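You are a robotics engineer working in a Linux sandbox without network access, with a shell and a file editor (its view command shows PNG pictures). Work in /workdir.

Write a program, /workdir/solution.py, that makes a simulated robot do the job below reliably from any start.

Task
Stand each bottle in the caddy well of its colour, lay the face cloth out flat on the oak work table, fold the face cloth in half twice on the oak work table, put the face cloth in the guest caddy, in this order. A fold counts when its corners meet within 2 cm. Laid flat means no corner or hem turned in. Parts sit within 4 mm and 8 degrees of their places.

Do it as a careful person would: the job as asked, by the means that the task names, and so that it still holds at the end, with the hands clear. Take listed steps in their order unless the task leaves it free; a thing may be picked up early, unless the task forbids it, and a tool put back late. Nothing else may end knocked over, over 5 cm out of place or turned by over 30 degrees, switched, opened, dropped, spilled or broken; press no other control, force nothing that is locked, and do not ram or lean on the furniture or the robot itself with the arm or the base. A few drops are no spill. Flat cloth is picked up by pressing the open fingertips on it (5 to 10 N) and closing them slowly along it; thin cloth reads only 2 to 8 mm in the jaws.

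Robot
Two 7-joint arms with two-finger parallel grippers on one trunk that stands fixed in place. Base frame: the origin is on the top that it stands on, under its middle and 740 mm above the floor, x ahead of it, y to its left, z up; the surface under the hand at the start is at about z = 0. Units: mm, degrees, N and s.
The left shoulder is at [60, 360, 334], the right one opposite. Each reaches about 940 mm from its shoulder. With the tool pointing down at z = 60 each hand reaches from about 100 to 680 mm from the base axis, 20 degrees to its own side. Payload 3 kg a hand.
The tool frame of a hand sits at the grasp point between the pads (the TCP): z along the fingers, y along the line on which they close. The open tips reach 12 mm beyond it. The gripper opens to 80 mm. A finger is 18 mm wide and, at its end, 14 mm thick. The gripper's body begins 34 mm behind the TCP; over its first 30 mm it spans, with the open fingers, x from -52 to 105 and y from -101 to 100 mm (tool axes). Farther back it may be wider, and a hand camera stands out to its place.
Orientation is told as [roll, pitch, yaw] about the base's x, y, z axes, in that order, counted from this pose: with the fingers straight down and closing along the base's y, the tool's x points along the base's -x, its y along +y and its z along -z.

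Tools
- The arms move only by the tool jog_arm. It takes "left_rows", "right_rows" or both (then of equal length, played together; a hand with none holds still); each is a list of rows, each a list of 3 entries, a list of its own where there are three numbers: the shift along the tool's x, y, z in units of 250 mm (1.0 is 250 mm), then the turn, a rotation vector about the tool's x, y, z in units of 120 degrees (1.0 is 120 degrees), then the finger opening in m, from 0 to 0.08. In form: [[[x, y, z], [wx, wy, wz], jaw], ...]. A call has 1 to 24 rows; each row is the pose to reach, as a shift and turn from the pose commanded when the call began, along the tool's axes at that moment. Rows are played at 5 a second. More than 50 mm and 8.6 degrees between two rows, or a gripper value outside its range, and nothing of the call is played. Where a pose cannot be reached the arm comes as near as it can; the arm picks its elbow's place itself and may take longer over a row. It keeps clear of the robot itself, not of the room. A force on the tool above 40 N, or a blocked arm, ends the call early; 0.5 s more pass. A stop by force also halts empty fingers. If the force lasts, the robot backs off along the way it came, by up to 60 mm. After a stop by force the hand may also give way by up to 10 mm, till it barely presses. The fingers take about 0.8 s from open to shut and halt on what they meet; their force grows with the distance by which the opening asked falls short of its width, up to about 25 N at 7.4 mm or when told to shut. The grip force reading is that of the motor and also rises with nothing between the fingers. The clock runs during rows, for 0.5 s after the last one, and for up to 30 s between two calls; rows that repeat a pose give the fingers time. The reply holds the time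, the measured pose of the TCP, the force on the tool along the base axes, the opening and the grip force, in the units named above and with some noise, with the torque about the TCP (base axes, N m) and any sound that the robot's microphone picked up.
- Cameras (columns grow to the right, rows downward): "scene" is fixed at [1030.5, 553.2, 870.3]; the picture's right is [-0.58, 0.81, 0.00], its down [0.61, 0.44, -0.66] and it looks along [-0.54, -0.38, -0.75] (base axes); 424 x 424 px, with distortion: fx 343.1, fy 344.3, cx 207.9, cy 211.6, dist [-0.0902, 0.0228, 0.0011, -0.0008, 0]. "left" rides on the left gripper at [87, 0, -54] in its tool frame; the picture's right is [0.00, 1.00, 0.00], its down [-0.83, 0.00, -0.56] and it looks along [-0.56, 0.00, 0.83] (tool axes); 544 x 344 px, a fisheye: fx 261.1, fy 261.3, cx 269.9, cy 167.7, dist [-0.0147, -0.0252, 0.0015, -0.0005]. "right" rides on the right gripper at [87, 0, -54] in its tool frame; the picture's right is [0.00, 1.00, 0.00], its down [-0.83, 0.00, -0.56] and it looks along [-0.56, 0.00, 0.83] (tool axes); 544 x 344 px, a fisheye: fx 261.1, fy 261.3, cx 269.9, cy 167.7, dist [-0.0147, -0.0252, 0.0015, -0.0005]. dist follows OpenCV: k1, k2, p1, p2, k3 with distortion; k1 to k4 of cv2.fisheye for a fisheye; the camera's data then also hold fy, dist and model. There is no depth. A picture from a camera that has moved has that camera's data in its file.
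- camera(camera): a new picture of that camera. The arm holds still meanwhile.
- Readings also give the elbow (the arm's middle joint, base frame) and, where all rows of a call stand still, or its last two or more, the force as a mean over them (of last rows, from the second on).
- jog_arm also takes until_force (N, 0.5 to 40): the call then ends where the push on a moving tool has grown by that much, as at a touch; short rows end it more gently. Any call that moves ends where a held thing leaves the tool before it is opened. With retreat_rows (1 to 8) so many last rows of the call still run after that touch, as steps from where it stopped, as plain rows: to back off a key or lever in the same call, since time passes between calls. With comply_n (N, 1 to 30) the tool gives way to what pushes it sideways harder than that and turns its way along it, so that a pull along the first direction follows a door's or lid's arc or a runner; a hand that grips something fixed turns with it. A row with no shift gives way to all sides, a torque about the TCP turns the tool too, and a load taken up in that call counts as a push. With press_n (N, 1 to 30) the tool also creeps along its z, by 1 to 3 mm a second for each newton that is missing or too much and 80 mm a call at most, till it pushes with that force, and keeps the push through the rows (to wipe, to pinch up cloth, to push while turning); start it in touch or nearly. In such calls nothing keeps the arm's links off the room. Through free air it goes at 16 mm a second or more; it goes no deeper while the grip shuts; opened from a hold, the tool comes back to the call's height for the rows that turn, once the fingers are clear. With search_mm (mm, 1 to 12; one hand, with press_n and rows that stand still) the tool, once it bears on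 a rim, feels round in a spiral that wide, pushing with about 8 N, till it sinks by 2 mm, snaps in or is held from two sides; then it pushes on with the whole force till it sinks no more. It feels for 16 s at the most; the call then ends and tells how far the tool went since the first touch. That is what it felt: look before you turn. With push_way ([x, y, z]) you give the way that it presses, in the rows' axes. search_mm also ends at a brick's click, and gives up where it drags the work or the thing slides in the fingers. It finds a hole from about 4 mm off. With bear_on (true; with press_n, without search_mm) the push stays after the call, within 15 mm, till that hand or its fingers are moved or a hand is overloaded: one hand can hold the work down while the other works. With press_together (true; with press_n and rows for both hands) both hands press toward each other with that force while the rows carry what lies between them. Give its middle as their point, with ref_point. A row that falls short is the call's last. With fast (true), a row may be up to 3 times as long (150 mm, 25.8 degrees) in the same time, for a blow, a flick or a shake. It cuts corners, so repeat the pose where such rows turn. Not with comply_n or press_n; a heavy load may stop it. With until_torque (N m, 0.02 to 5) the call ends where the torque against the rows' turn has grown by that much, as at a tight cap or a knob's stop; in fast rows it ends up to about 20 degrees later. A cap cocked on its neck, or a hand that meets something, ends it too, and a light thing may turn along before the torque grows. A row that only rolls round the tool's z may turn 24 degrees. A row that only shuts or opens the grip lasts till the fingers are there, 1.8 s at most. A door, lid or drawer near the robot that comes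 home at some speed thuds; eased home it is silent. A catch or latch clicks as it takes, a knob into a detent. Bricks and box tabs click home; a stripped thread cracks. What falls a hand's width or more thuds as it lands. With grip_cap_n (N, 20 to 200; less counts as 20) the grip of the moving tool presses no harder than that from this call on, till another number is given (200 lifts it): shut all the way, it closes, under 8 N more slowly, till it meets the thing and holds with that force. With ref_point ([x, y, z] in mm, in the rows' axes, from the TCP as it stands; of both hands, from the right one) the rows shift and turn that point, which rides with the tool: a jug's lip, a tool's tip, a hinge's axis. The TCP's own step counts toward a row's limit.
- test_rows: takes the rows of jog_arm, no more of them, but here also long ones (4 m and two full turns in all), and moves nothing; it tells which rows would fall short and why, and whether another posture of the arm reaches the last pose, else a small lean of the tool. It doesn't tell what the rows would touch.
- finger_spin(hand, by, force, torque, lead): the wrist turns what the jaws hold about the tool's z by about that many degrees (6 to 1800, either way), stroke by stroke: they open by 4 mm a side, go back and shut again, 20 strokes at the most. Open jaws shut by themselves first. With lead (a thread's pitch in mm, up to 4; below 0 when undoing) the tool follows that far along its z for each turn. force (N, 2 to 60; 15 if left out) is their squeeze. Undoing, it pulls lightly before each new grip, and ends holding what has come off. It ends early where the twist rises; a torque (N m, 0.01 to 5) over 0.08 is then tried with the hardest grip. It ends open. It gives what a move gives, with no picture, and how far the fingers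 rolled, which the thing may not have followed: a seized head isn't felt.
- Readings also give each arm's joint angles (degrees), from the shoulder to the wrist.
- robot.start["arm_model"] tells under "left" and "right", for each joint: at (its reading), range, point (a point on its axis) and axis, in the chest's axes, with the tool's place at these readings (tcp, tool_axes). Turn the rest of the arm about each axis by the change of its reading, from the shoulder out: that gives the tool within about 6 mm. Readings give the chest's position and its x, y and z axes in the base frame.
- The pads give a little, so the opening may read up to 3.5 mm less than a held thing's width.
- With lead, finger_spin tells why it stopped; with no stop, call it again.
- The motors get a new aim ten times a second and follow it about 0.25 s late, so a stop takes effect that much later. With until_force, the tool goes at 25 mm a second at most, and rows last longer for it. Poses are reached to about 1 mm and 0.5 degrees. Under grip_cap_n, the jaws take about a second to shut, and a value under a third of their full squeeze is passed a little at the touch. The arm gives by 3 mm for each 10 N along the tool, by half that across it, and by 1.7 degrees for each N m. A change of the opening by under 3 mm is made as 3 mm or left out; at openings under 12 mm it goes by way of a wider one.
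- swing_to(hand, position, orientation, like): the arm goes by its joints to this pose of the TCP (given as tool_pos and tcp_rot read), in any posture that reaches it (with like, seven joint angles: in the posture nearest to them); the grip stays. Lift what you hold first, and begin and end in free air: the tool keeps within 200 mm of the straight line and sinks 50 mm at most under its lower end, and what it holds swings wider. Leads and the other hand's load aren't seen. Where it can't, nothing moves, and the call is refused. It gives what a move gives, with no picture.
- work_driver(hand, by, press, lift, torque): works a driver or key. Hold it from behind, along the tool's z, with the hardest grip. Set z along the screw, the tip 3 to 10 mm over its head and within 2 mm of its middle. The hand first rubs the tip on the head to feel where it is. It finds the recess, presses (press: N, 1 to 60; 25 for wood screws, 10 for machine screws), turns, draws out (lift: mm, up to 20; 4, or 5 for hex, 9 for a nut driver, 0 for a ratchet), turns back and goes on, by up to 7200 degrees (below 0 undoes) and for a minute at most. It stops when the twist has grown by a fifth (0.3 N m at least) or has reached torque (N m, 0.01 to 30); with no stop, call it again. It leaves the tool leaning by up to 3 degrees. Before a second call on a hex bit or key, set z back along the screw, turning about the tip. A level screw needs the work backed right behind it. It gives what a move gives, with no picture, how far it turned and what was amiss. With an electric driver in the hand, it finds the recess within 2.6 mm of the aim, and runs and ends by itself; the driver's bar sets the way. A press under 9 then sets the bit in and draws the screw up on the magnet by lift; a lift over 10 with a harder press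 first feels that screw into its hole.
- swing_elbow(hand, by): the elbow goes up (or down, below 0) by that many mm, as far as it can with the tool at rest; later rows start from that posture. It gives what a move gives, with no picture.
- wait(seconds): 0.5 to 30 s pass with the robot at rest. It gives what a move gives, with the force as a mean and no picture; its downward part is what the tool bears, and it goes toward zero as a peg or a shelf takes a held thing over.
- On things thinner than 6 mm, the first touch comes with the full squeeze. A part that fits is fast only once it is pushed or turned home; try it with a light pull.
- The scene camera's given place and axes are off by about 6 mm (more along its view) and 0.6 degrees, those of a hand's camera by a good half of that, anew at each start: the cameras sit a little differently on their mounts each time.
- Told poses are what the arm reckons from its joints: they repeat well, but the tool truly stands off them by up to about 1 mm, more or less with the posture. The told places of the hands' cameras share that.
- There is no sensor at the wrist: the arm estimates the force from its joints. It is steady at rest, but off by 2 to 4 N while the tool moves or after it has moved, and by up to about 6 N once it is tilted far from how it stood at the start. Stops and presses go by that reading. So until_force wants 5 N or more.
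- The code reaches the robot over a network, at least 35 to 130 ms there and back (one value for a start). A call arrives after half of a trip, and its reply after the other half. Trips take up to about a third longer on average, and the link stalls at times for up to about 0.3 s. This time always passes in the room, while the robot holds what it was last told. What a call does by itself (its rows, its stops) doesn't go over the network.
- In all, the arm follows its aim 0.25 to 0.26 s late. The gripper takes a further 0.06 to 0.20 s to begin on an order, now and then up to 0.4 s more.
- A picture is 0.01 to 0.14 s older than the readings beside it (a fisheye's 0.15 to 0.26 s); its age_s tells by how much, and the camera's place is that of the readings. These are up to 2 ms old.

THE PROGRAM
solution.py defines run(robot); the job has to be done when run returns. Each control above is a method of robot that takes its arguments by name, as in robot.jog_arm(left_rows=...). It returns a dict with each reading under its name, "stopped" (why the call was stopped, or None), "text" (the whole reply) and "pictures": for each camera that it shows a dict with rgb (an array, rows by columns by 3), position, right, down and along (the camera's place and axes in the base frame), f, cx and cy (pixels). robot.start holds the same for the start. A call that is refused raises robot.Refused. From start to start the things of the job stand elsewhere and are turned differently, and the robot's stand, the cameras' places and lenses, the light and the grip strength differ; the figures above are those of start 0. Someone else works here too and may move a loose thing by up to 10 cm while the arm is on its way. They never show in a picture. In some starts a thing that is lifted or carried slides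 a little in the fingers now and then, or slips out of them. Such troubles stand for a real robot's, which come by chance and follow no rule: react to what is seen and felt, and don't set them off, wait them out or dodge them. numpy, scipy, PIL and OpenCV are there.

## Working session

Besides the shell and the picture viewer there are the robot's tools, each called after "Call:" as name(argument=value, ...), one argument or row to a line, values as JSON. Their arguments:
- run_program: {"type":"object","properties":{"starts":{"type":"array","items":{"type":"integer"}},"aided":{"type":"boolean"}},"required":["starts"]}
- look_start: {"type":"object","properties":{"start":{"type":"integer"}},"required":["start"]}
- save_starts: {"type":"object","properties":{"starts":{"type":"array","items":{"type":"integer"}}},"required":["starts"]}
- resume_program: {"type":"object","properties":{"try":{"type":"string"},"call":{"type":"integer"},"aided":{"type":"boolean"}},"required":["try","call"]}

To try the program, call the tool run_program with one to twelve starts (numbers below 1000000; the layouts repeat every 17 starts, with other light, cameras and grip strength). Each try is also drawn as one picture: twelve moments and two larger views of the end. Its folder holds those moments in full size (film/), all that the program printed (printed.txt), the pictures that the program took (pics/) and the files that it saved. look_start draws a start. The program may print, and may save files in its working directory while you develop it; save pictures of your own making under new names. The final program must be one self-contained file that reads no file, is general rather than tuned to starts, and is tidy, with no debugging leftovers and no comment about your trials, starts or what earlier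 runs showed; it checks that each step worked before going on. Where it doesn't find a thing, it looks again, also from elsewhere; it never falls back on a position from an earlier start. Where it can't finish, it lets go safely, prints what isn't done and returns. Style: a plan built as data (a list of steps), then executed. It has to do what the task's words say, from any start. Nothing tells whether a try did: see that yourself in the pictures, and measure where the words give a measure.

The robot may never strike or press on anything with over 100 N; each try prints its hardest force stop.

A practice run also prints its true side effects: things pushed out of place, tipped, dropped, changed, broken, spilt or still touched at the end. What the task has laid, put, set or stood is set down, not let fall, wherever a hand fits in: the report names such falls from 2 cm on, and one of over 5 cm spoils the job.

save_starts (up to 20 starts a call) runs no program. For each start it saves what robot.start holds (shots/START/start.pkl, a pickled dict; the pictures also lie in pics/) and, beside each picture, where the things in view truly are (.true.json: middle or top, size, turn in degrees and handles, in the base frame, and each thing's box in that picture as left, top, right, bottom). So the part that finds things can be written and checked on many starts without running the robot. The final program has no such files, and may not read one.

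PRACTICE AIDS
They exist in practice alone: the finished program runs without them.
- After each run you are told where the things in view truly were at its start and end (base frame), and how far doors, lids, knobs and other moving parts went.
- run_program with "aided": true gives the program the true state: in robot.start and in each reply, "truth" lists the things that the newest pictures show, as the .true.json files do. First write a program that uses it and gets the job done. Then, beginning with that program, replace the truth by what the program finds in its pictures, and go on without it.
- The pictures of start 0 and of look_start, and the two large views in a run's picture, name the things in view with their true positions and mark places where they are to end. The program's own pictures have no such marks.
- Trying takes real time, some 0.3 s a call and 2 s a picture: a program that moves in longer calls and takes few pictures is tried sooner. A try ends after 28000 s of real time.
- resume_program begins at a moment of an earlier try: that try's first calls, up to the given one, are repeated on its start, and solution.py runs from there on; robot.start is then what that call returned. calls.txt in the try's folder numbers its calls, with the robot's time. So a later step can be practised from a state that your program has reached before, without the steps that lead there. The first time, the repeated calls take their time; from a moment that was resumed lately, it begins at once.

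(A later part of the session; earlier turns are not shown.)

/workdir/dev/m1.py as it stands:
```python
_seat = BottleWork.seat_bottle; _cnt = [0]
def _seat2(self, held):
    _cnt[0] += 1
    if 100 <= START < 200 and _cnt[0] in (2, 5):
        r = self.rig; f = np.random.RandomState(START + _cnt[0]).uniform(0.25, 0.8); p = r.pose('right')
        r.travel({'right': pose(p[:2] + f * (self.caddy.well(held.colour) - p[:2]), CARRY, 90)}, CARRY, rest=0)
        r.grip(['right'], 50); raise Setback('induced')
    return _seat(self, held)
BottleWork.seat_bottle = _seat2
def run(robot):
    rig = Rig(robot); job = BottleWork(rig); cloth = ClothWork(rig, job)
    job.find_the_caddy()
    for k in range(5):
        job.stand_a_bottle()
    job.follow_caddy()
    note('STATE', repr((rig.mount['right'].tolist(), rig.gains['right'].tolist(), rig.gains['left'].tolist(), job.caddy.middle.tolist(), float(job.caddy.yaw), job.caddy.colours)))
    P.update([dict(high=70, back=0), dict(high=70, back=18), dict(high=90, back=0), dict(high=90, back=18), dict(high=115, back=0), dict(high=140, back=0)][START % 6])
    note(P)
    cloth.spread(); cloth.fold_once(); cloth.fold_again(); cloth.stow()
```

```bash
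cd /workdir; wc -l src/*.py dev/m1.py dev/hook.py; cat src/10_head.py src/20_view.py src/30_caddy.py
```

```text
  125 src/10_head.py
  123 src/20_view.py
  124 src/30_caddy.py
  183 src/40_bottle.py
   85 src/50_cloth.py
  110 src/60_rig.py
  259 src/70_job.py
  236 src/80_clothwork.py
   19 dev/m1.py
   48 dev/hook.py
 1312 total
"""Stand five bottles in their caddy wells, then spread, fold and stow a face cloth.

Units are mm and degrees in the base frame. A pose is [x, y, z, roll, pitch, yaw].
"""
import itertools
import math
from dataclasses import dataclass

import cv2
import numpy as np
from scipy.optimize import least_squares, linear_sum_assignment
from scipy.spatial.transform import Rotation

HANDS = ("left", "right")
SHOULDER = {"left": np.array([60.0, 360.0, 334.0]), "right": np.array([60.0, -360.0, 334.0])}
STRETCH = (240.0, 700.0)                        # usable distance from shoulder to wrist
TOOL_DOWN = np.diag([-1.0, 1.0, -1.0])
GRIPPER_BODY = np.array([(-52.0, -101.0, -150.0), (105.0, 101.0, -34.0)])      # a box in the tool's axes
UP = np.array([0.0, 0.0, 1.0])
TABLE_AREA = (110.0, 750.0, -640.0, 620.0)      # x and y limits of the searched table top

HUES = {"orange": 28.0, "green": 106.0, "blue": 215.0, "purple": 290.0, "pink": 352.0}
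CLOTH_HUE = 172.0
OAK = np.array([1.0, 0.73, 0.46])               # red, green and blue of oak under even light

BOTTLE_RADIUS = 13.7
TALL_BOTTLE = (58.0, 78.0, 10.0)                # height of the body, whole height, radius of the cap
BOTTLE_SHAPES = {"pink": (44.0, 64.0, 10.0)}
WELL_PITCH, WELL_RADIUS, WELL_TOP, CADDY_FLOOR = 44.0, 14.7, 28.0, 5.0
LABEL_BEHIND, BAY_BEHIND = 32.0, 155.0          # from the row of wells to the labels and the cloth bay
CADDY_HALF_WIDTH = 116.0
CLOTH_SIDE = 300.0


class Failure(Exception):
    """A step that cannot be done."""


class Setback(Exception):
    """An attempt that went wrong; the step looks afresh and tries again."""


# ---------------------------------------------------------------- geometry

def pose(xy, z, yaw=0.0, pitch=0.0, roll=0.0):
    return np.array([xy[0], xy[1], z, roll, pitch, yaw], float)


def axes(p):
    return Rotation.from_euler("xyz", p[3:], degrees=True).as_matrix() @ TOOL_DOWN


def heading(angle):
    return np.array([math.cos(math.radians(angle)), math.sin(math.radians(angle))])


def bearing(v):
    return math.degrees(math.atan2(v[1], v[0]))


def wrap(angle, period=360.0):
    return (angle + period / 2) % period - period / 2


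def length(v):
    return float(np.linalg.norm(v))


def unit(v):
    return np.asarray(v, float) / max(length(v), 1e-9)


def across(v):
    """A level direction turned a quarter to the left."""
    return np.array([-v[1], v[0]])


def circle(count):
    angles = np.linspace(0, 2 * np.pi, count, endpoint=False)
    return np.stack([np.cos(angles), np.sin(angles)], -1)


def at_height(xy, z):
    xy = np.asarray(xy, float)
    return np.concatenate([xy, np.broadcast_to(z, xy.shape[:-1])[..., None]], -1)


def stretch(hand, p):
    """Distance from the shoulder to the wrist's centre at a tool pose."""
    along = axes(p)[:, 2]
    to_shoulder = SHOULDER[hand] - (p[:3] - 207 * along)
    axial = to_shoulder @ along
    return math.hypot(axial, length(to_shoulder - axial * along) - 88)


def azimuth(hand, p):
    return bearing(p[:2] - SHOULDER[hand][:2])


def wrist_turn(hand, p):
    """How far a pose turns the wrist from the middle of its range."""
    return wrap(p[5] - azimuth(hand, p) - 45)


def reaches(hand, *poses):
    return all(STRETCH[0] <= stretch(hand, p) <= STRETCH[1] and abs(wrist_turn(hand, p)) < 155 for p in poses)


def hand_room(p, opening, points):
    """Distance from the fingers and the gripper's body to the nearest of some points."""
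    local = (points - p[:3]) @ axes(p)
    fingers = np.array([(-10, -opening / 2 - 20, -34), (10, opening / 2 + 20, 12)])
    return min(np.linalg.norm(local - np.clip(local, *box), axis=1).min(initial=99.0) for box in (fingers, GRIPPER_BODY))


def at_level(p, z):
    return np.array([p[0], p[1], z, *p[3:]])


def shifted(p, by):
    return p + [*by, 0, 0, 0, 0]


def raised(p, by):
    return p + [0, 0, by, 0, 0, 0]


# ---------------------------------------------------------------- pictures

def sample(image, pixels):
    """Interpolated values of an image at an array of pixel positions."""
    flat = pixels.reshape(-1, 2).astype(np.float32)
    rows = np.pad(flat, ((0, -len(flat) % 1024), (0, 0))).reshape(-1, 1024, 2)
    values = cv2.remap(image, rows[..., 0], rows[..., 1], cv2.INTER_LINEAR)
    return values.reshape(-1, *image.shape[2:])[:len(flat)].reshape(*pixels.shape[:-1], *image.shape[2:])


def ramp(values, low, high):
    return np.clip((values - low) / (high - low), 0.0, 1.0)


def oak_gains(rgb):
    """Channel gains that take a camera's colour cast out, from the oak in a picture."""
    hue, saturation, value = cv2.split(cv2.cvtColor(cv2.blur(rgb, (5, 5)).astype(np.float32), cv2.COLOR_RGB2HSV))
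    oak = (hue > 18) & (hue < 45) & (saturation > 0.35) & (value > 70) & (value < 245)
    if oak.sum() < 500:
        return np.ones(3)
    colours = rgb[oak] + 1.0
    return (OAK / np.median(colours / colours[:, :1], axis=0)) ** 0.8


class View:
    """A hand camera's picture. `mount` corrects the camera's told place: a shift and a turn in its own axes."""

    def __init__(self, picture, mount, gains, opening):
        self.picture = picture
        self.focal = np.array([picture["f"], picture["fy"]], float)
        self.middle = np.array([picture["cx"], picture["cy"]], float)
        self.lens = np.array(picture["dist"], float)
        self.remount(mount)
        self.rgb = cv2.GaussianBlur(picture["rgb"].astype(np.float32), (0, 0), 0.7)
        self.log = np.log(self.rgb + 8)
        balanced = self.rgb * np.asarray(gains, np.float32)
        self.hue, self.saturation, self.value = cv2.split(cv2.cvtColor(balanced, cv2.COLOR_RGB2HSV))
        self.glare = ramp(self.rgb.max(2), 225, 250)
        self.clear = self._clear_of_hand(opening)

    def remount(self, mount):
        told = Rotation.from_matrix([self.picture[k] for k in ("right", "down", "along")]).as_matrix()
        self.origin = np.array(self.picture["position"], float) + told.T @ mount[:3]
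        self.frame = Rotation.from_rotvec(mount[3:], degrees=True).as_matrix() @ told

    def _clear_of_hand(self, opening):
        """1 inside the lens's circle where neither the fingers nor the gripper's body show."""
        v, u = np.indices(self.hue.shape)
        u, v = (u - self.middle[0]) / self.focal[0], (v - self.middle[1]) / self.focal[1]
        aside = np.abs(u) - opening / 215
        fingers = (v > 0.24) & (aside > -0.05) & (aside < 0.17 + 1.2 * (v - 0.24))
        return ((np.hypot(u, v) < 1.0) & (v < 0.53 - 0.17 * u * u) & ~fingers).astype(np.float32)

    def _bend(self, angle):
        a2 = np.minimum(angle, 1.35) ** 2
        return 1 + a2 * (self.lens[0] + a2 * (self.lens[1] + a2 * (self.lens[2] + a2 * self.lens[3])))

    def project(self, points):
        local = (np.asarray(points, float) - self.origin) @ self.frame.T
        aside = np.hypot(local[..., 0], local[..., 1]) + 1e-9
        angle = np.arctan2(aside, local[..., 2])
        return local[..., :2] * (angle * self._bend(angle) / aside)[..., None] * self.focal + self.middle

    def rays(self, pixels):
        flat = (np.asarray(pixels, float) - self.middle) / self.focal
        bent = np.hypot(flat[..., 0], flat[..., 1]) + 1e-9
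        angle = bent
        for _ in range(6):
            angle = bent / self._bend(angle)
        return np.concatenate([flat * (np.sin(angle) / bent)[..., None], np.cos(angle)[..., None]], -1) @ self.frame

    def on_level(self, pixels, z):
        rays = self.rays(pixels)
        return self.origin[:2] + rays[..., :2] * ((z - self.origin[2]) / np.minimum(rays[..., 2:], -1e-3))

    def at(self, image, points):
        return sample(image, self.project(points))

    def tinted(self, hue, spread, saturation):
        near = ramp(np.abs(wrap(self.hue - hue)), spread + 5, spread - 5)
        vivid = self.saturation / (saturation * (1 - 0.4 * self.glare))
        return near * ramp(vivid, 0.6, 1.2) * ramp(self.value, 15, 30) * self.clear

    def evidence(self, colour):
        """How much each pixel looks like a bottle's colour, the cloth or bare oak, from 0 to 1."""
        if colour == "cloth":
            return self.tinted(CLOTH_HUE, 27, 0.17)
        if colour == "oak":
            return self.tinted(34 + 10 * self.glare, 20 + 10 * self.glare, 0.27)
        if colour == "orange":
            warmth = self.log[..., 0] - self.log[..., 2]
            brown = (np.abs(wrap(self.hue - 30)) < 18) & (self.saturation > 0.3) & (self.clear > 0)
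            oak = np.percentile(warmth[brown], 60) if brown.any() else 0.8
            return ramp(warmth - oak, 0.2, 0.55) * self.tinted(24 + 8 * self.glare, 16 + 8 * self.glare, 0.4)
        spread, saturation = {"green": (38, 0.28), "blue": (18, 0.33), "purple": (35, 0.22), "pink": (17, 0.22)}[colour]
        return self.tinted(HUES[colour], spread, saturation)


class Grid:
    """A raster on the table: rows run along x, columns along y."""

    def __init__(self, area, cell):
        self.corner, self.cell = np.array([area[0], area[2]], float), cell
        xs, ys = np.arange(area[0], area[1], cell), np.arange(area[2], area[3], cell)
        self.xy = np.stack(np.meshgrid(xs, ys, indexing="ij"), -1)

    def place(self, pixels):
        return self.corner + np.asarray(pixels, float)[..., ::-1] * self.cell

    def at(self, image, xy):
        return sample(image.astype(np.float32), ((np.asarray(xy, float) - self.corner) / self.cell)[..., ::-1])

    def peak(self, score):
        return self.xy[np.unravel_index(np.argmax(score), score.shape)], float(score.max())


def steepest(profiles):
    """Sub-sample index and size of the largest value in each row."""
    best = np.clip(profiles.argmax(1), 1, profiles.shape[1] - 2)
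    before, peak, after = (profiles[np.arange(len(best)), best + k] for k in (-1, 0, 1))
    return best + np.clip(0.5 * (before - after) / np.minimum(before - 2 * peak + after, -1e-9), -1, 1), peak


# ---------------------------------------------------------------- the caddy

@dataclass
class Caddy:
    middle: np.ndarray      # the middle well
    yaw: float              # from the cloth bay toward the wells
    colours: list           # of the wells, from right to left

    def point(self, out, left):
        return self.middle + np.multiply.outer(out, heading(self.yaw)) + np.multiply.outer(left, heading(self.yaw + 90))

    def well(self, colour):
        return self.point(0.0, (self.colours.index(colour) - 2) * WELL_PITCH)

    @property
    def bay(self):
        return self.point(-BAY_BEHIND, 0.0)

    def on_well_block(self, places):
        out, left = (places - self.middle) @ heading(self.yaw), (places - self.middle) @ heading(self.yaw + 90)
        return (np.abs(out + 12) < 48) & (np.abs(left) < 135)


def find_caddy(view, near=None):
    """The row of five coloured labels with the wells beside it, or None. `near` is where it last stood."""
    grid = Grid(TABLE_AREA, 2.0)
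    top = at_height(grid.xy, WELL_TOP)
    shares = [cv2.blur(view.at(view.evidence(colour), top), (7, 7)) for colour in HUES]
    light = view.at(view.log.mean(2), top)
    hollow = np.clip(cv2.blur(light, (21, 21)) - cv2.blur(light, (9, 9)), 0, 0.3)
    hollow *= cv2.erode(view.at(view.clear, top), np.ones((21, 21)))
    places = grid.xy[cv2.dilate(np.max(shares, axis=0), np.ones((5, 5))) > 0.3]
    yaws = np.arange(-180.0, 180.0, 3.0)
    if near:
        places = places[np.linalg.norm(places - near.middle, axis=1) < 170]
        yaws = near.yaw + np.arange(-45.0, 46.0, 3.0)
    if not len(places):
        return None
    lefts, best = np.arange(-2, 3) * WELL_PITCH, (0.0, None, None)
    for yaw in yaws:
        row = places[:, None] + np.multiply.outer(lefts, heading(yaw + 90))
        labels = np.minimum(np.dstack([grid.at(share, row) for share in shares]), 0.6)
        score = np.minimum(labels.max(2).sum(1), labels.max(1).sum(1))
        score += 2 * grid.at(hollow, row + LABEL_BEHIND * heading(yaw)).sum(1)
        if score.max() > best[0]:
            best = (score.max(), places[score.argmax()], yaw)
    if best[0] < (1.7 if near else 3.4):
        return None
    caddy = Caddy(best[1] + LABEL_BEHIND * heading(best[2]), best[2], [])
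    caddy = centre_on_labels(view, caddy)
    out, left = np.meshgrid(np.linspace(-9, 9, 5) - LABEL_BEHIND, np.linspace(-15, 15, 7))
    misfit = []
    for centre in lefts:
        hues = view.at(view.hue, at_height(caddy.point(out, left + centre), WELL_TOP))
        misfit.append([np.median(np.abs(wrap(hues - hue))) for hue in HUES.values()])
    caddy.colours = [list(HUES)[k] for k in linear_sum_assignment(np.array(misfit))[1]]
    return caddy


def centre_on_labels(view, caddy):
    """Shift and turn a rough estimate until the labels' borders fit."""
    border = [(s * 12.3, a, s, 0) for s in (-1, 1) for a in np.linspace(-16, 16, 5)]
    border += [(a, s * 20.3, 0, s) for s in (-1, 1) for a in np.linspace(-8, 8, 3)]
    border = np.array([(o - LABEL_BEHIND, l + k * WELL_PITCH, no, nl) for k in range(-2, 3) for o, l, no, nl in border])
    for span, turn in ((14.0, 5.0), (2.0, 1.0)):
        steps = np.linspace(-span, span, 15)
        shifts = np.stack(np.meshgrid(steps, steps), -1).reshape(-1, 1, 2)
        best = (-1.0, caddy)
        for yaw in caddy.yaw + np.linspace(-turn, turn, 9):
            trial = Caddy(caddy.middle, yaw, caddy.colours)
            inner, outer = (view.at(view.log, at_height(trial.point(*(border[:, :2] + d * border[:, 2:]).T) + shifts, WELL_TOP))
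                            for d in (-2.0, 1.5))
            score = np.minimum(np.linalg.norm(inner - outer, axis=2), 0.9).mean(1)
            if score.max() > best[0]:
                best = (score.max(), Caddy(caddy.middle + shifts[score.argmax(), 0], yaw, caddy.colours))
        caddy = best[1]
    return caddy


def trace_well(view, guess, slack=5.0):
    """The centre of an empty well near `guess` and the pixels of its rim, or None."""
    ring = circle(48)
    light = view.log.mean(2)
    steps = np.arange(-slack, slack + 0.1, 1.0)
    centres = guess + np.stack(np.meshgrid(steps, steps), -1).reshape(-1, 1, 2)
    inner, outer = (view.at(light, at_height(centres + (WELL_RADIUS + d) * ring, WELL_TOP)) for d in (-1.5, 1.5))
    centre = centres[np.minimum(outer - inner, 0.6).mean(1).argmax(), 0]
    radii = WELL_RADIUS + np.arange(-3, 3.01, 0.25)
    spokes = at_height(centre + ring[:, None] * radii[:, None], WELL_TOP)
    index, rise = steepest(np.gradient(cv2.blur(view.at(view.rgb.mean(2), spokes), (3, 1)), axis=1))
    contrast = view.at(light, spokes[:, -3]) - view.at(light, spokes[:, 2])
    good = (contrast > 0.15) & (view.at(view.clear, spokes[:, -1]) > 0.9)
    if good.sum() < 30:
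        return None
    rim = (centre + ring * (radii[0] + 0.25 * index)[:, None])[good]
    fit = least_squares(lambda c: np.linalg.norm(rim - c[:2], axis=1) - c[2], [*centre, WELL_RADIUS], loss="cauchy", f_scale=0.3)
    near = np.abs(fit.fun) < 0.8
    if near.sum() < 28 or abs(fit.x[2] - WELL_RADIUS) > 1.5:
        return None
    return fit.x[:2], view.project(at_height(rim[near], WELL_TOP))


def calibrate(views, caddy):
    """The camera's mount error and the caddy's place, from the wells seen in several views."""
    rims = []
    for view in views:
        for left in np.arange(-2, 3) * WELL_PITCH:
            found = trace_well(view, caddy.point(0.0, left), slack=10.0)
            if found:
                rims.append((view, left, found[1]))
    if len(rims) < 3 * len(views):
        return None

    def misfit(p):
        for view in views:
            view.remount(p[:6])
        trial = Caddy(p[6:8], p[8], caddy.colours)
        off = [np.linalg.norm(view.on_level(rim, WELL_TOP) - trial.point(0.0, left), axis=1) - p[9] for view, left, rim in rims]
        return np.concatenate(off + [p[:3] / 4.0, p[3:6] / 0.5])

    fit = least_squares(misfit, [0] * 6 + [*caddy.middle, caddy.yaw, WELL_RADIUS], loss="soft_l1", f_scale=0.5)
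    return fit.x[:6], Caddy(fit.x[6:8], fit.x[8], caddy.colours)
```

```bash
cd /workdir; cat src/40_bottle.py src/50_cloth.py
```

```text
# ---------------------------------------------------------------- the bottles

@dataclass
class Bottle:
    colour: str
    foot: np.ndarray        # the middle of its bottom
    axis: np.ndarray        # from the bottom toward the cap

    @property
    def shape(self):
        """Height of the body, whole height and the cap's radius."""
        return BOTTLE_SHAPES.get(self.colour, TALL_BOTTLE)

    @property
    def upright(self):
        return self.axis[2] > 0.9

    @property
    def middle(self):
        return self.foot + self.axis * self.shape[1] / 2

    def skin(self):
        """Rings of points round its bottom, waist, shoulder and cap."""
        body, height, cap = self.shape
        side = unit(np.cross(self.axis, (1.0, 0.0, 0.0) if self.upright else UP))
        ring = circle(16) @ [side, np.cross(self.axis, side)]
        levels = ((0.0, BOTTLE_RADIUS), (body / 2, BOTTLE_RADIUS), (body, BOTTLE_RADIUS), (height, cap))
        return np.concatenate([self.foot + h * self.axis + radius * ring for h, radius in levels])

    def freedom(self):
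        """The ways in which a loose bottle may differ from this one.

        Each is a shift of the foot, a change of the axis and the usual size of that move.
        """
        still, half = np.zeros(3), self.shape[1] / 2
        moves = [((1, 0, 0), still, 8.0), ((0, 1, 0), still, 8.0), (UP, still, 4.0 if self.upright else 10.0)]
        if not self.upright:
            side = unit(np.cross(UP, self.axis))
            moves += [(-half * side, side, 0.4), (-half * UP, UP, 0.08)]
        return moves

    def moved(self, moves, amounts):
        shifts, leans, _ = (np.array(column, float) for column in zip(*moves))
        return Bottle(self.colour, self.foot + amounts @ shifts, unit(self.axis + amounts @ leans))

    def tool_pitch(self):
        """For a bottle in the tool's axes: the pitch of the tool at which it is upright."""
        return math.degrees(math.atan2(self.axis[0], -self.axis[2]))

    def reversed(self):
        return Bottle(self.colour, self.foot + self.axis * self.shape[1], -self.axis)

    def in_tool(self, p):
        return Bottle(self.colour, axes(p).T @ (self.foot - p[:3]), axes(p).T @ self.axis)

    def in_room(self, p):
        return Bottle(self.colour, p[:3] + axes(p) @ self.foot, axes(p) @ self.axis)


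def bottle_likeness(view, evidence, shape, feet, axis):
    """For each foot position: how well the colour fills a bottle's outline and stops at it."""
    body, height, cap = shape
    sight = feet + axis * height / 2 - view.origin
    side = np.cross(sight, axis)
    side /= np.linalg.norm(side, axis=-1, keepdims=True) + 1e-9
    away = np.cross(axis, side)

    def mean(spots):
        spots = np.array(spots, float)
        points = feet[:, None] + spots[:, :1] * axis + spots[:, 1:2] * side[:, None] + spots[:, 2:] * away[:, None]
        return view.at(evidence, points).mean(1)

    low = mean([(4, -9, -9), (3, 0, -12.5), (4, 9, -9), (7, 0, -13)])
    waist = mean([(body * h, s, 0) for h in (0.3, 0.55, 0.85) for s in (-11, 11)])
    high = mean([(h, s, a) for h, a in ((body + 3, -10), (height - 8, -8), (height - 3, 0), (height - 3, 6)) for s in (-6, 6)])
    beside = mean([(h, s, 0) for h in (5, body / 2, body) for s in (-19, 19)] + [(height - 4, s * (cap + 4), 0) for s in (-1, 1)])
    beyond = mean([(h, s, a) for h, a in ((-4, -19), (-10, -27), (height + 4, 15), (height + 10, 22)) for s in (-5, 5)])
    return 0.35 * low + 0.2 * waist + 0.45 * high - 0.5 * beside - 0.5 * beyond


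def find_bottle(view, colour, caddy, area=TABLE_AREA, cell=5.0):
    """The likeliest bottle of a colour within an area, with its score: one on the table, one on a thing, one lying."""
    evidence = view.evidence(colour)
    places = Grid(area, cell).xy.reshape(-1, 2)
    shape = BOTTLE_SHAPES.get(colour, TALL_BOTTLE)
    near_colour = cv2.dilate(evidence, np.ones((25, 25)))
    standing, standing_high = ([(UP, z + shape[1] / 2)] for z in (3.0, 26.0))
    lying = [(at_height(way, 0.0), z) for way in circle(24) for z in (16.0, 38.0)]
    found = []
    for postures, handicap in ((standing, 0.0), (standing_high, 0.1), (lying, 0.12)):
        best = (0.0, None)
        for axis, z in postures:
            middles = at_height(places, z)
            feet = middles[view.at(near_colour, middles) > 0.5] - axis * shape[1] / 2
            if len(feet):
                score = bottle_likeness(view, evidence, shape, feet, axis) - handicap - 0.3 * caddy.on_well_block(feet[:, :2])
                if score.max() > best[0]:
                    best = (score.max(), Bottle(colour, feet[score.argmax()], axis))
        found.append(best)
    return found


def examine_bottle(view, rough, caddy):
    """Locate a bottle closely in a picture from nearby. Returns the share of its outline that was found, and the bottle."""
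    x, y = rough.middle[:2]
    fits = [(0.0, 0.0, None)]
    for score, guess in find_bottle(view, rough.colour, caddy, (x - 130, x + 130, y - 130, y + 130), 3.0):
        if score > 0.3:
            for trial in [guess] if guess.upright else [guess, guess.reversed()]:
                found, bottle = fit_bottle(view, trial, trial.freedom(), (12, 7, 4, 2.5))
                fits.append((found + 0.2 * score, found, bottle))
    return max(fits, key=lambda fit: fit[0])[1:]


def rim_points(bottle, eye):
    """Points on the edges of a bottle that show from `eye`: height on the axis, radius, outward way, is a rim."""
    body, height, cap = bottle.shape
    to_eye = eye - bottle.foot
    eye_height = to_eye @ bottle.axis
    flat = to_eye - eye_height * bottle.axis
    toward = unit(flat)
    side = np.cross(bottle.axis, toward)
    limb = math.acos(min(BOTTLE_RADIUS / max(length(flat), 1e-6), 1.0))
    full = np.linspace(0, 2 * np.pi, 28, endpoint=False)
    marks = [(0.0, BOTTLE_RADIUS, a, 1) for a in (full if eye_height < 0 else np.linspace(-0.85, 0.85, 16) * limb)]
    marks += [(h, BOTTLE_RADIUS, a, 0) for h in np.linspace(4, body - 4, 12) for a in (-limb, limb)]
    marks += [(height, cap, a, 1) for a in (full if eye_height > height else np.linspace(-1.2, 1.2, 12))]
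    if not bottle.upright:
        marks += [(h, cap, a, 0) for h in np.linspace(height - 9, height - 2, 6) for a in (-limb, limb)]
    heights, radii, angles, rims = np.array(marks).T
    return heights, radii, np.outer(np.cos(angles), toward) + np.outer(np.sin(angles), side), rims > 0


def fit_bottle(view, bottle, moves, spans=(7, 4, 2.5), above=-99.0):
    """Fit a bottle's outline, from a height upward, to the edges in a picture.

    Returns the share of the outline that was found, and the bottle.
    """
    sizes = np.array([move[2] for move in moves])
    amounts, found = np.zeros(len(moves)), 0.0
    for span in spans:
        guess = bottle.moved(moves, amounts)
        heights, radii, outward, rims = rim_points(guess, view.origin)
        around = outward * radii[:, None]
        points = guess.foot + np.outer(heights, guess.axis) + around
        pixels = view.project(points)
        tangent = view.project(points + np.where(rims[:, None], np.cross(guess.axis, outward), guess.axis)) - pixels
        normal = tangent[:, ::-1] * [1, -1] / np.linalg.norm(tangent, axis=1, keepdims=True)
        steps = np.arange(-span, span + 0.01, 0.5)
        profiles = sample(np.sqrt(view.rgb), pixels[:, None] + normal[:, None] * steps[:, None])
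        slope = np.gradient(profiles, axis=1)
        change = np.linalg.norm(slope - 0.6 * slope.mean(2, keepdims=True), axis=2)
        index, strength = steepest(change * np.exp(-0.5 * (steps / span) ** 2))
        visible = (sample(view.clear, pixels) > 0.9) & (points[:, 2] > above)
        used = visible & (strength > 0.06)
        if used.sum() < 12:
            return 0.0, guess
        edges = pixels + normal * (steps[0] + 0.5 * index)[:, None]

        def misfit(trial_amounts):
            trial = bottle.moved(moves, trial_amounts)
            off = ((view.project(trial.foot + np.outer(heights, trial.axis) + around) - edges) * normal).sum(1)
            return np.concatenate([span / 3 * np.arctan(off[used] * 3 / span), 2 * trial_amounts / sizes])

        fit = least_squares(misfit, amounts)
        amounts, found = fit.x, (np.abs(fit.fun[:used.sum()]) < 0.9).sum() / visible.sum()
    return found, bottle.moved(moves, amounts)


def fit_held_bottle(view, tool, held):
    """A gripped bottle in the tool's axes, by the picture; it may have slid or swung between the pads."""
    across, closing, _ = axes(tool).T
    guess = held.in_room(tool)
    swing = (-length(held.foot) * across, across, 0.02)
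    moves = [(across, (0, 0, 0), 3.0), (closing, (0, 0, 0), 1.0), (UP, (0, 0, 0), 0.3), swing]
    found, bottle = fit_bottle(view, guess, moves, (10, 5, 2.5))
    if found < 0.7:
        trials = [guess.moved(moves, np.array([0, 0, -down, lean])) for down in (0, 5, 10) for lean in np.linspace(-0.3, 0.3, 7)]
        found, bottle = max((fit_bottle(view, trial, moves, (10, 5, 2.5)) for trial in trials), key=lambda fit: fit[0])
    note("held", held.colour, found, bottle.in_tool(tool).foot - held.foot, bottle.in_tool(tool).tool_pitch())
    return bottle.in_tool(tool) if found >= 0.7 else held


# ---------------------------------------------------------------- the cloth

@dataclass
class Outline:
    rim: np.ndarray         # points round the cloth, anticlockwise and 2 mm apart
    whole: bool             # all of it was in view

    @property
    def middle(self):
        moments = cv2.moments(self.rim.astype(np.float32))
        return np.array([moments["m10"], moments["m01"]]) / moments["m00"]

    def inward(self, span=4):
        along = np.roll(self.rim, -span, 0) - np.roll(self.rim, span, 0)
        return along[:, ::-1] * [-1, 1] / (np.linalg.norm(along, axis=1, keepdims=True) + 1e-9)

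    def corners(self):
        """Indices of the points where the rim juts out, the sharpest first."""
        chord = (np.roll(self.rim, -10, 0) + np.roll(self.rim, 10, 0)) / 2
        jut = ((chord - self.rim) * self.inward(10)).sum(1)
        peaks = np.flatnonzero((jut > 6) & (jut >= np.max([np.roll(jut, k) for k in range(-8, 9)], axis=0)))
        return peaks[np.argsort(-jut[peaks])]

    def hems(self):
        """Stretches of the rim that run nearly straight from corner to corner and are as long as a side."""
        found = []
        for a, b in itertools.permutations(self.corners(), 2):
            run = np.roll(self.rim, -a, 0)[:(b - a) % len(self.rim) + 1]
            aside = (run - run[0]) @ across(unit(run[-1] - run[0]))
            if 0.88 < length(run[-1] - run[0]) / CLOTH_SIDE < 1.06 and np.abs(aside).max() < 20:
                found.append(run)
        return found

    def quad(self):
        """The corners (near right, far right, far left, near left) of the fitting quadrilateral, and its misfit."""
        centre, _, angle = cv2.minAreaRect(self.rim.astype(np.float32))
        normals, offsets = [], []
        for side in wrap(angle, 90.0) + np.array([180, 270, 0, 90]):
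            out, along = (self.rim - centre) @ heading(side), (self.rim - centre) @ heading(side + 90)
            on = (out > 0) & (np.abs(along) < along.max() - 18)
            slope, offset = np.polyfit(along[on], out[on], 1) if on.sum() > 5 else (0.0, out.max())
            normals.append(heading(side) - slope * heading(side + 90))
            offsets.append(offset)
        corners = centre + np.array([np.linalg.solve([normals[k - 3], normals[k]], [offsets[k - 3], offsets[k]]) for k in range(4)])
        off_sides = np.abs(((self.rim - centre) @ np.transpose(normals) - offsets).max(1)).max()
        off_corners = np.linalg.norm(corners[:, None] - self.rim, axis=2).min(1).max()
        return corners, max(off_sides, off_corners)

    def still_there(self, view, point):
        """Whether a picture shows the rim near a point where this outline has it."""
        near = np.linalg.norm(self.rim - point, axis=1) < 110
        inner, outer = (at_height(self.rim + d * self.inward(), 8.0)[near] for d in (14, -14))
        seen = (view.at(view.clear, inner) > 0.9) & (view.at(view.clear, outer) > 0.9)
        cloth = view.evidence("cloth")
        agreed = (view.at(cloth, inner) > 0.3) & (view.at(cloth, outer) < 0.5)
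        note("there", seen.sum(), agreed[seen].sum())
        return agreed[seen].sum() >= 0.5 * seen.sum()


def evenly(loop, step=2.0):
    """A closed line, smoothed a little and with its points evenly spaced."""
    loop = np.mean([np.roll(loop, k, 0) for k in (-1, 0, 1)], axis=0)
    loop = np.vstack([loop, loop[:1]])
    way = np.concatenate([[0], np.cumsum(np.linalg.norm(np.diff(loop, axis=0), axis=1))])
    return np.stack([np.interp(np.arange(0, way[-1], step), way, column) for column in loop.T], -1)


def trace_cloth(view, z):
    """The outline of the cloth, taken to lie at height z, or None."""
    grid = Grid(TABLE_AREA, 2.0)
    mask = (cv2.blur(view.at(view.evidence("cloth"), at_height(grid.xy, z)), (3, 3)) > 0.5).astype(np.uint8)
    mask = cv2.morphologyEx(cv2.morphologyEx(mask, cv2.MORPH_OPEN, np.ones((3, 3))), cv2.MORPH_CLOSE, np.ones((7, 7)))
    contour = max(cv2.findContours(mask, cv2.RETR_EXTERNAL, cv2.CHAIN_APPROX_NONE)[0], key=cv2.contourArea, default=None)
    if contour is None or cv2.contourArea(contour) * grid.cell ** 2 < 4000:
        return None
    rim = grid.place(contour[:, 0])
    rough = Outline(evenly(rim if cv2.contourArea(rim.astype(np.float32), True) > 0 else rim[::-1]), False)
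    steps = np.arange(-7.0, 5.1, 0.5)
    lines = at_height(rough.rim[:, None] + rough.inward()[:, None] * steps[:, None], z)
    teal = view.at(view.rgb @ np.float32([-1.0, 0.5, 0.5]), lines)
    index, _ = steepest(np.gradient(cv2.blur(teal, (5, 3)), axis=1))
    rim = rough.rim + rough.inward() * (steps[0] + 0.5 * index)[:, None]
    return Outline(evenly(rim), bool((view.at(view.clear, lines[:, 0]) > 0.5).all()))
```

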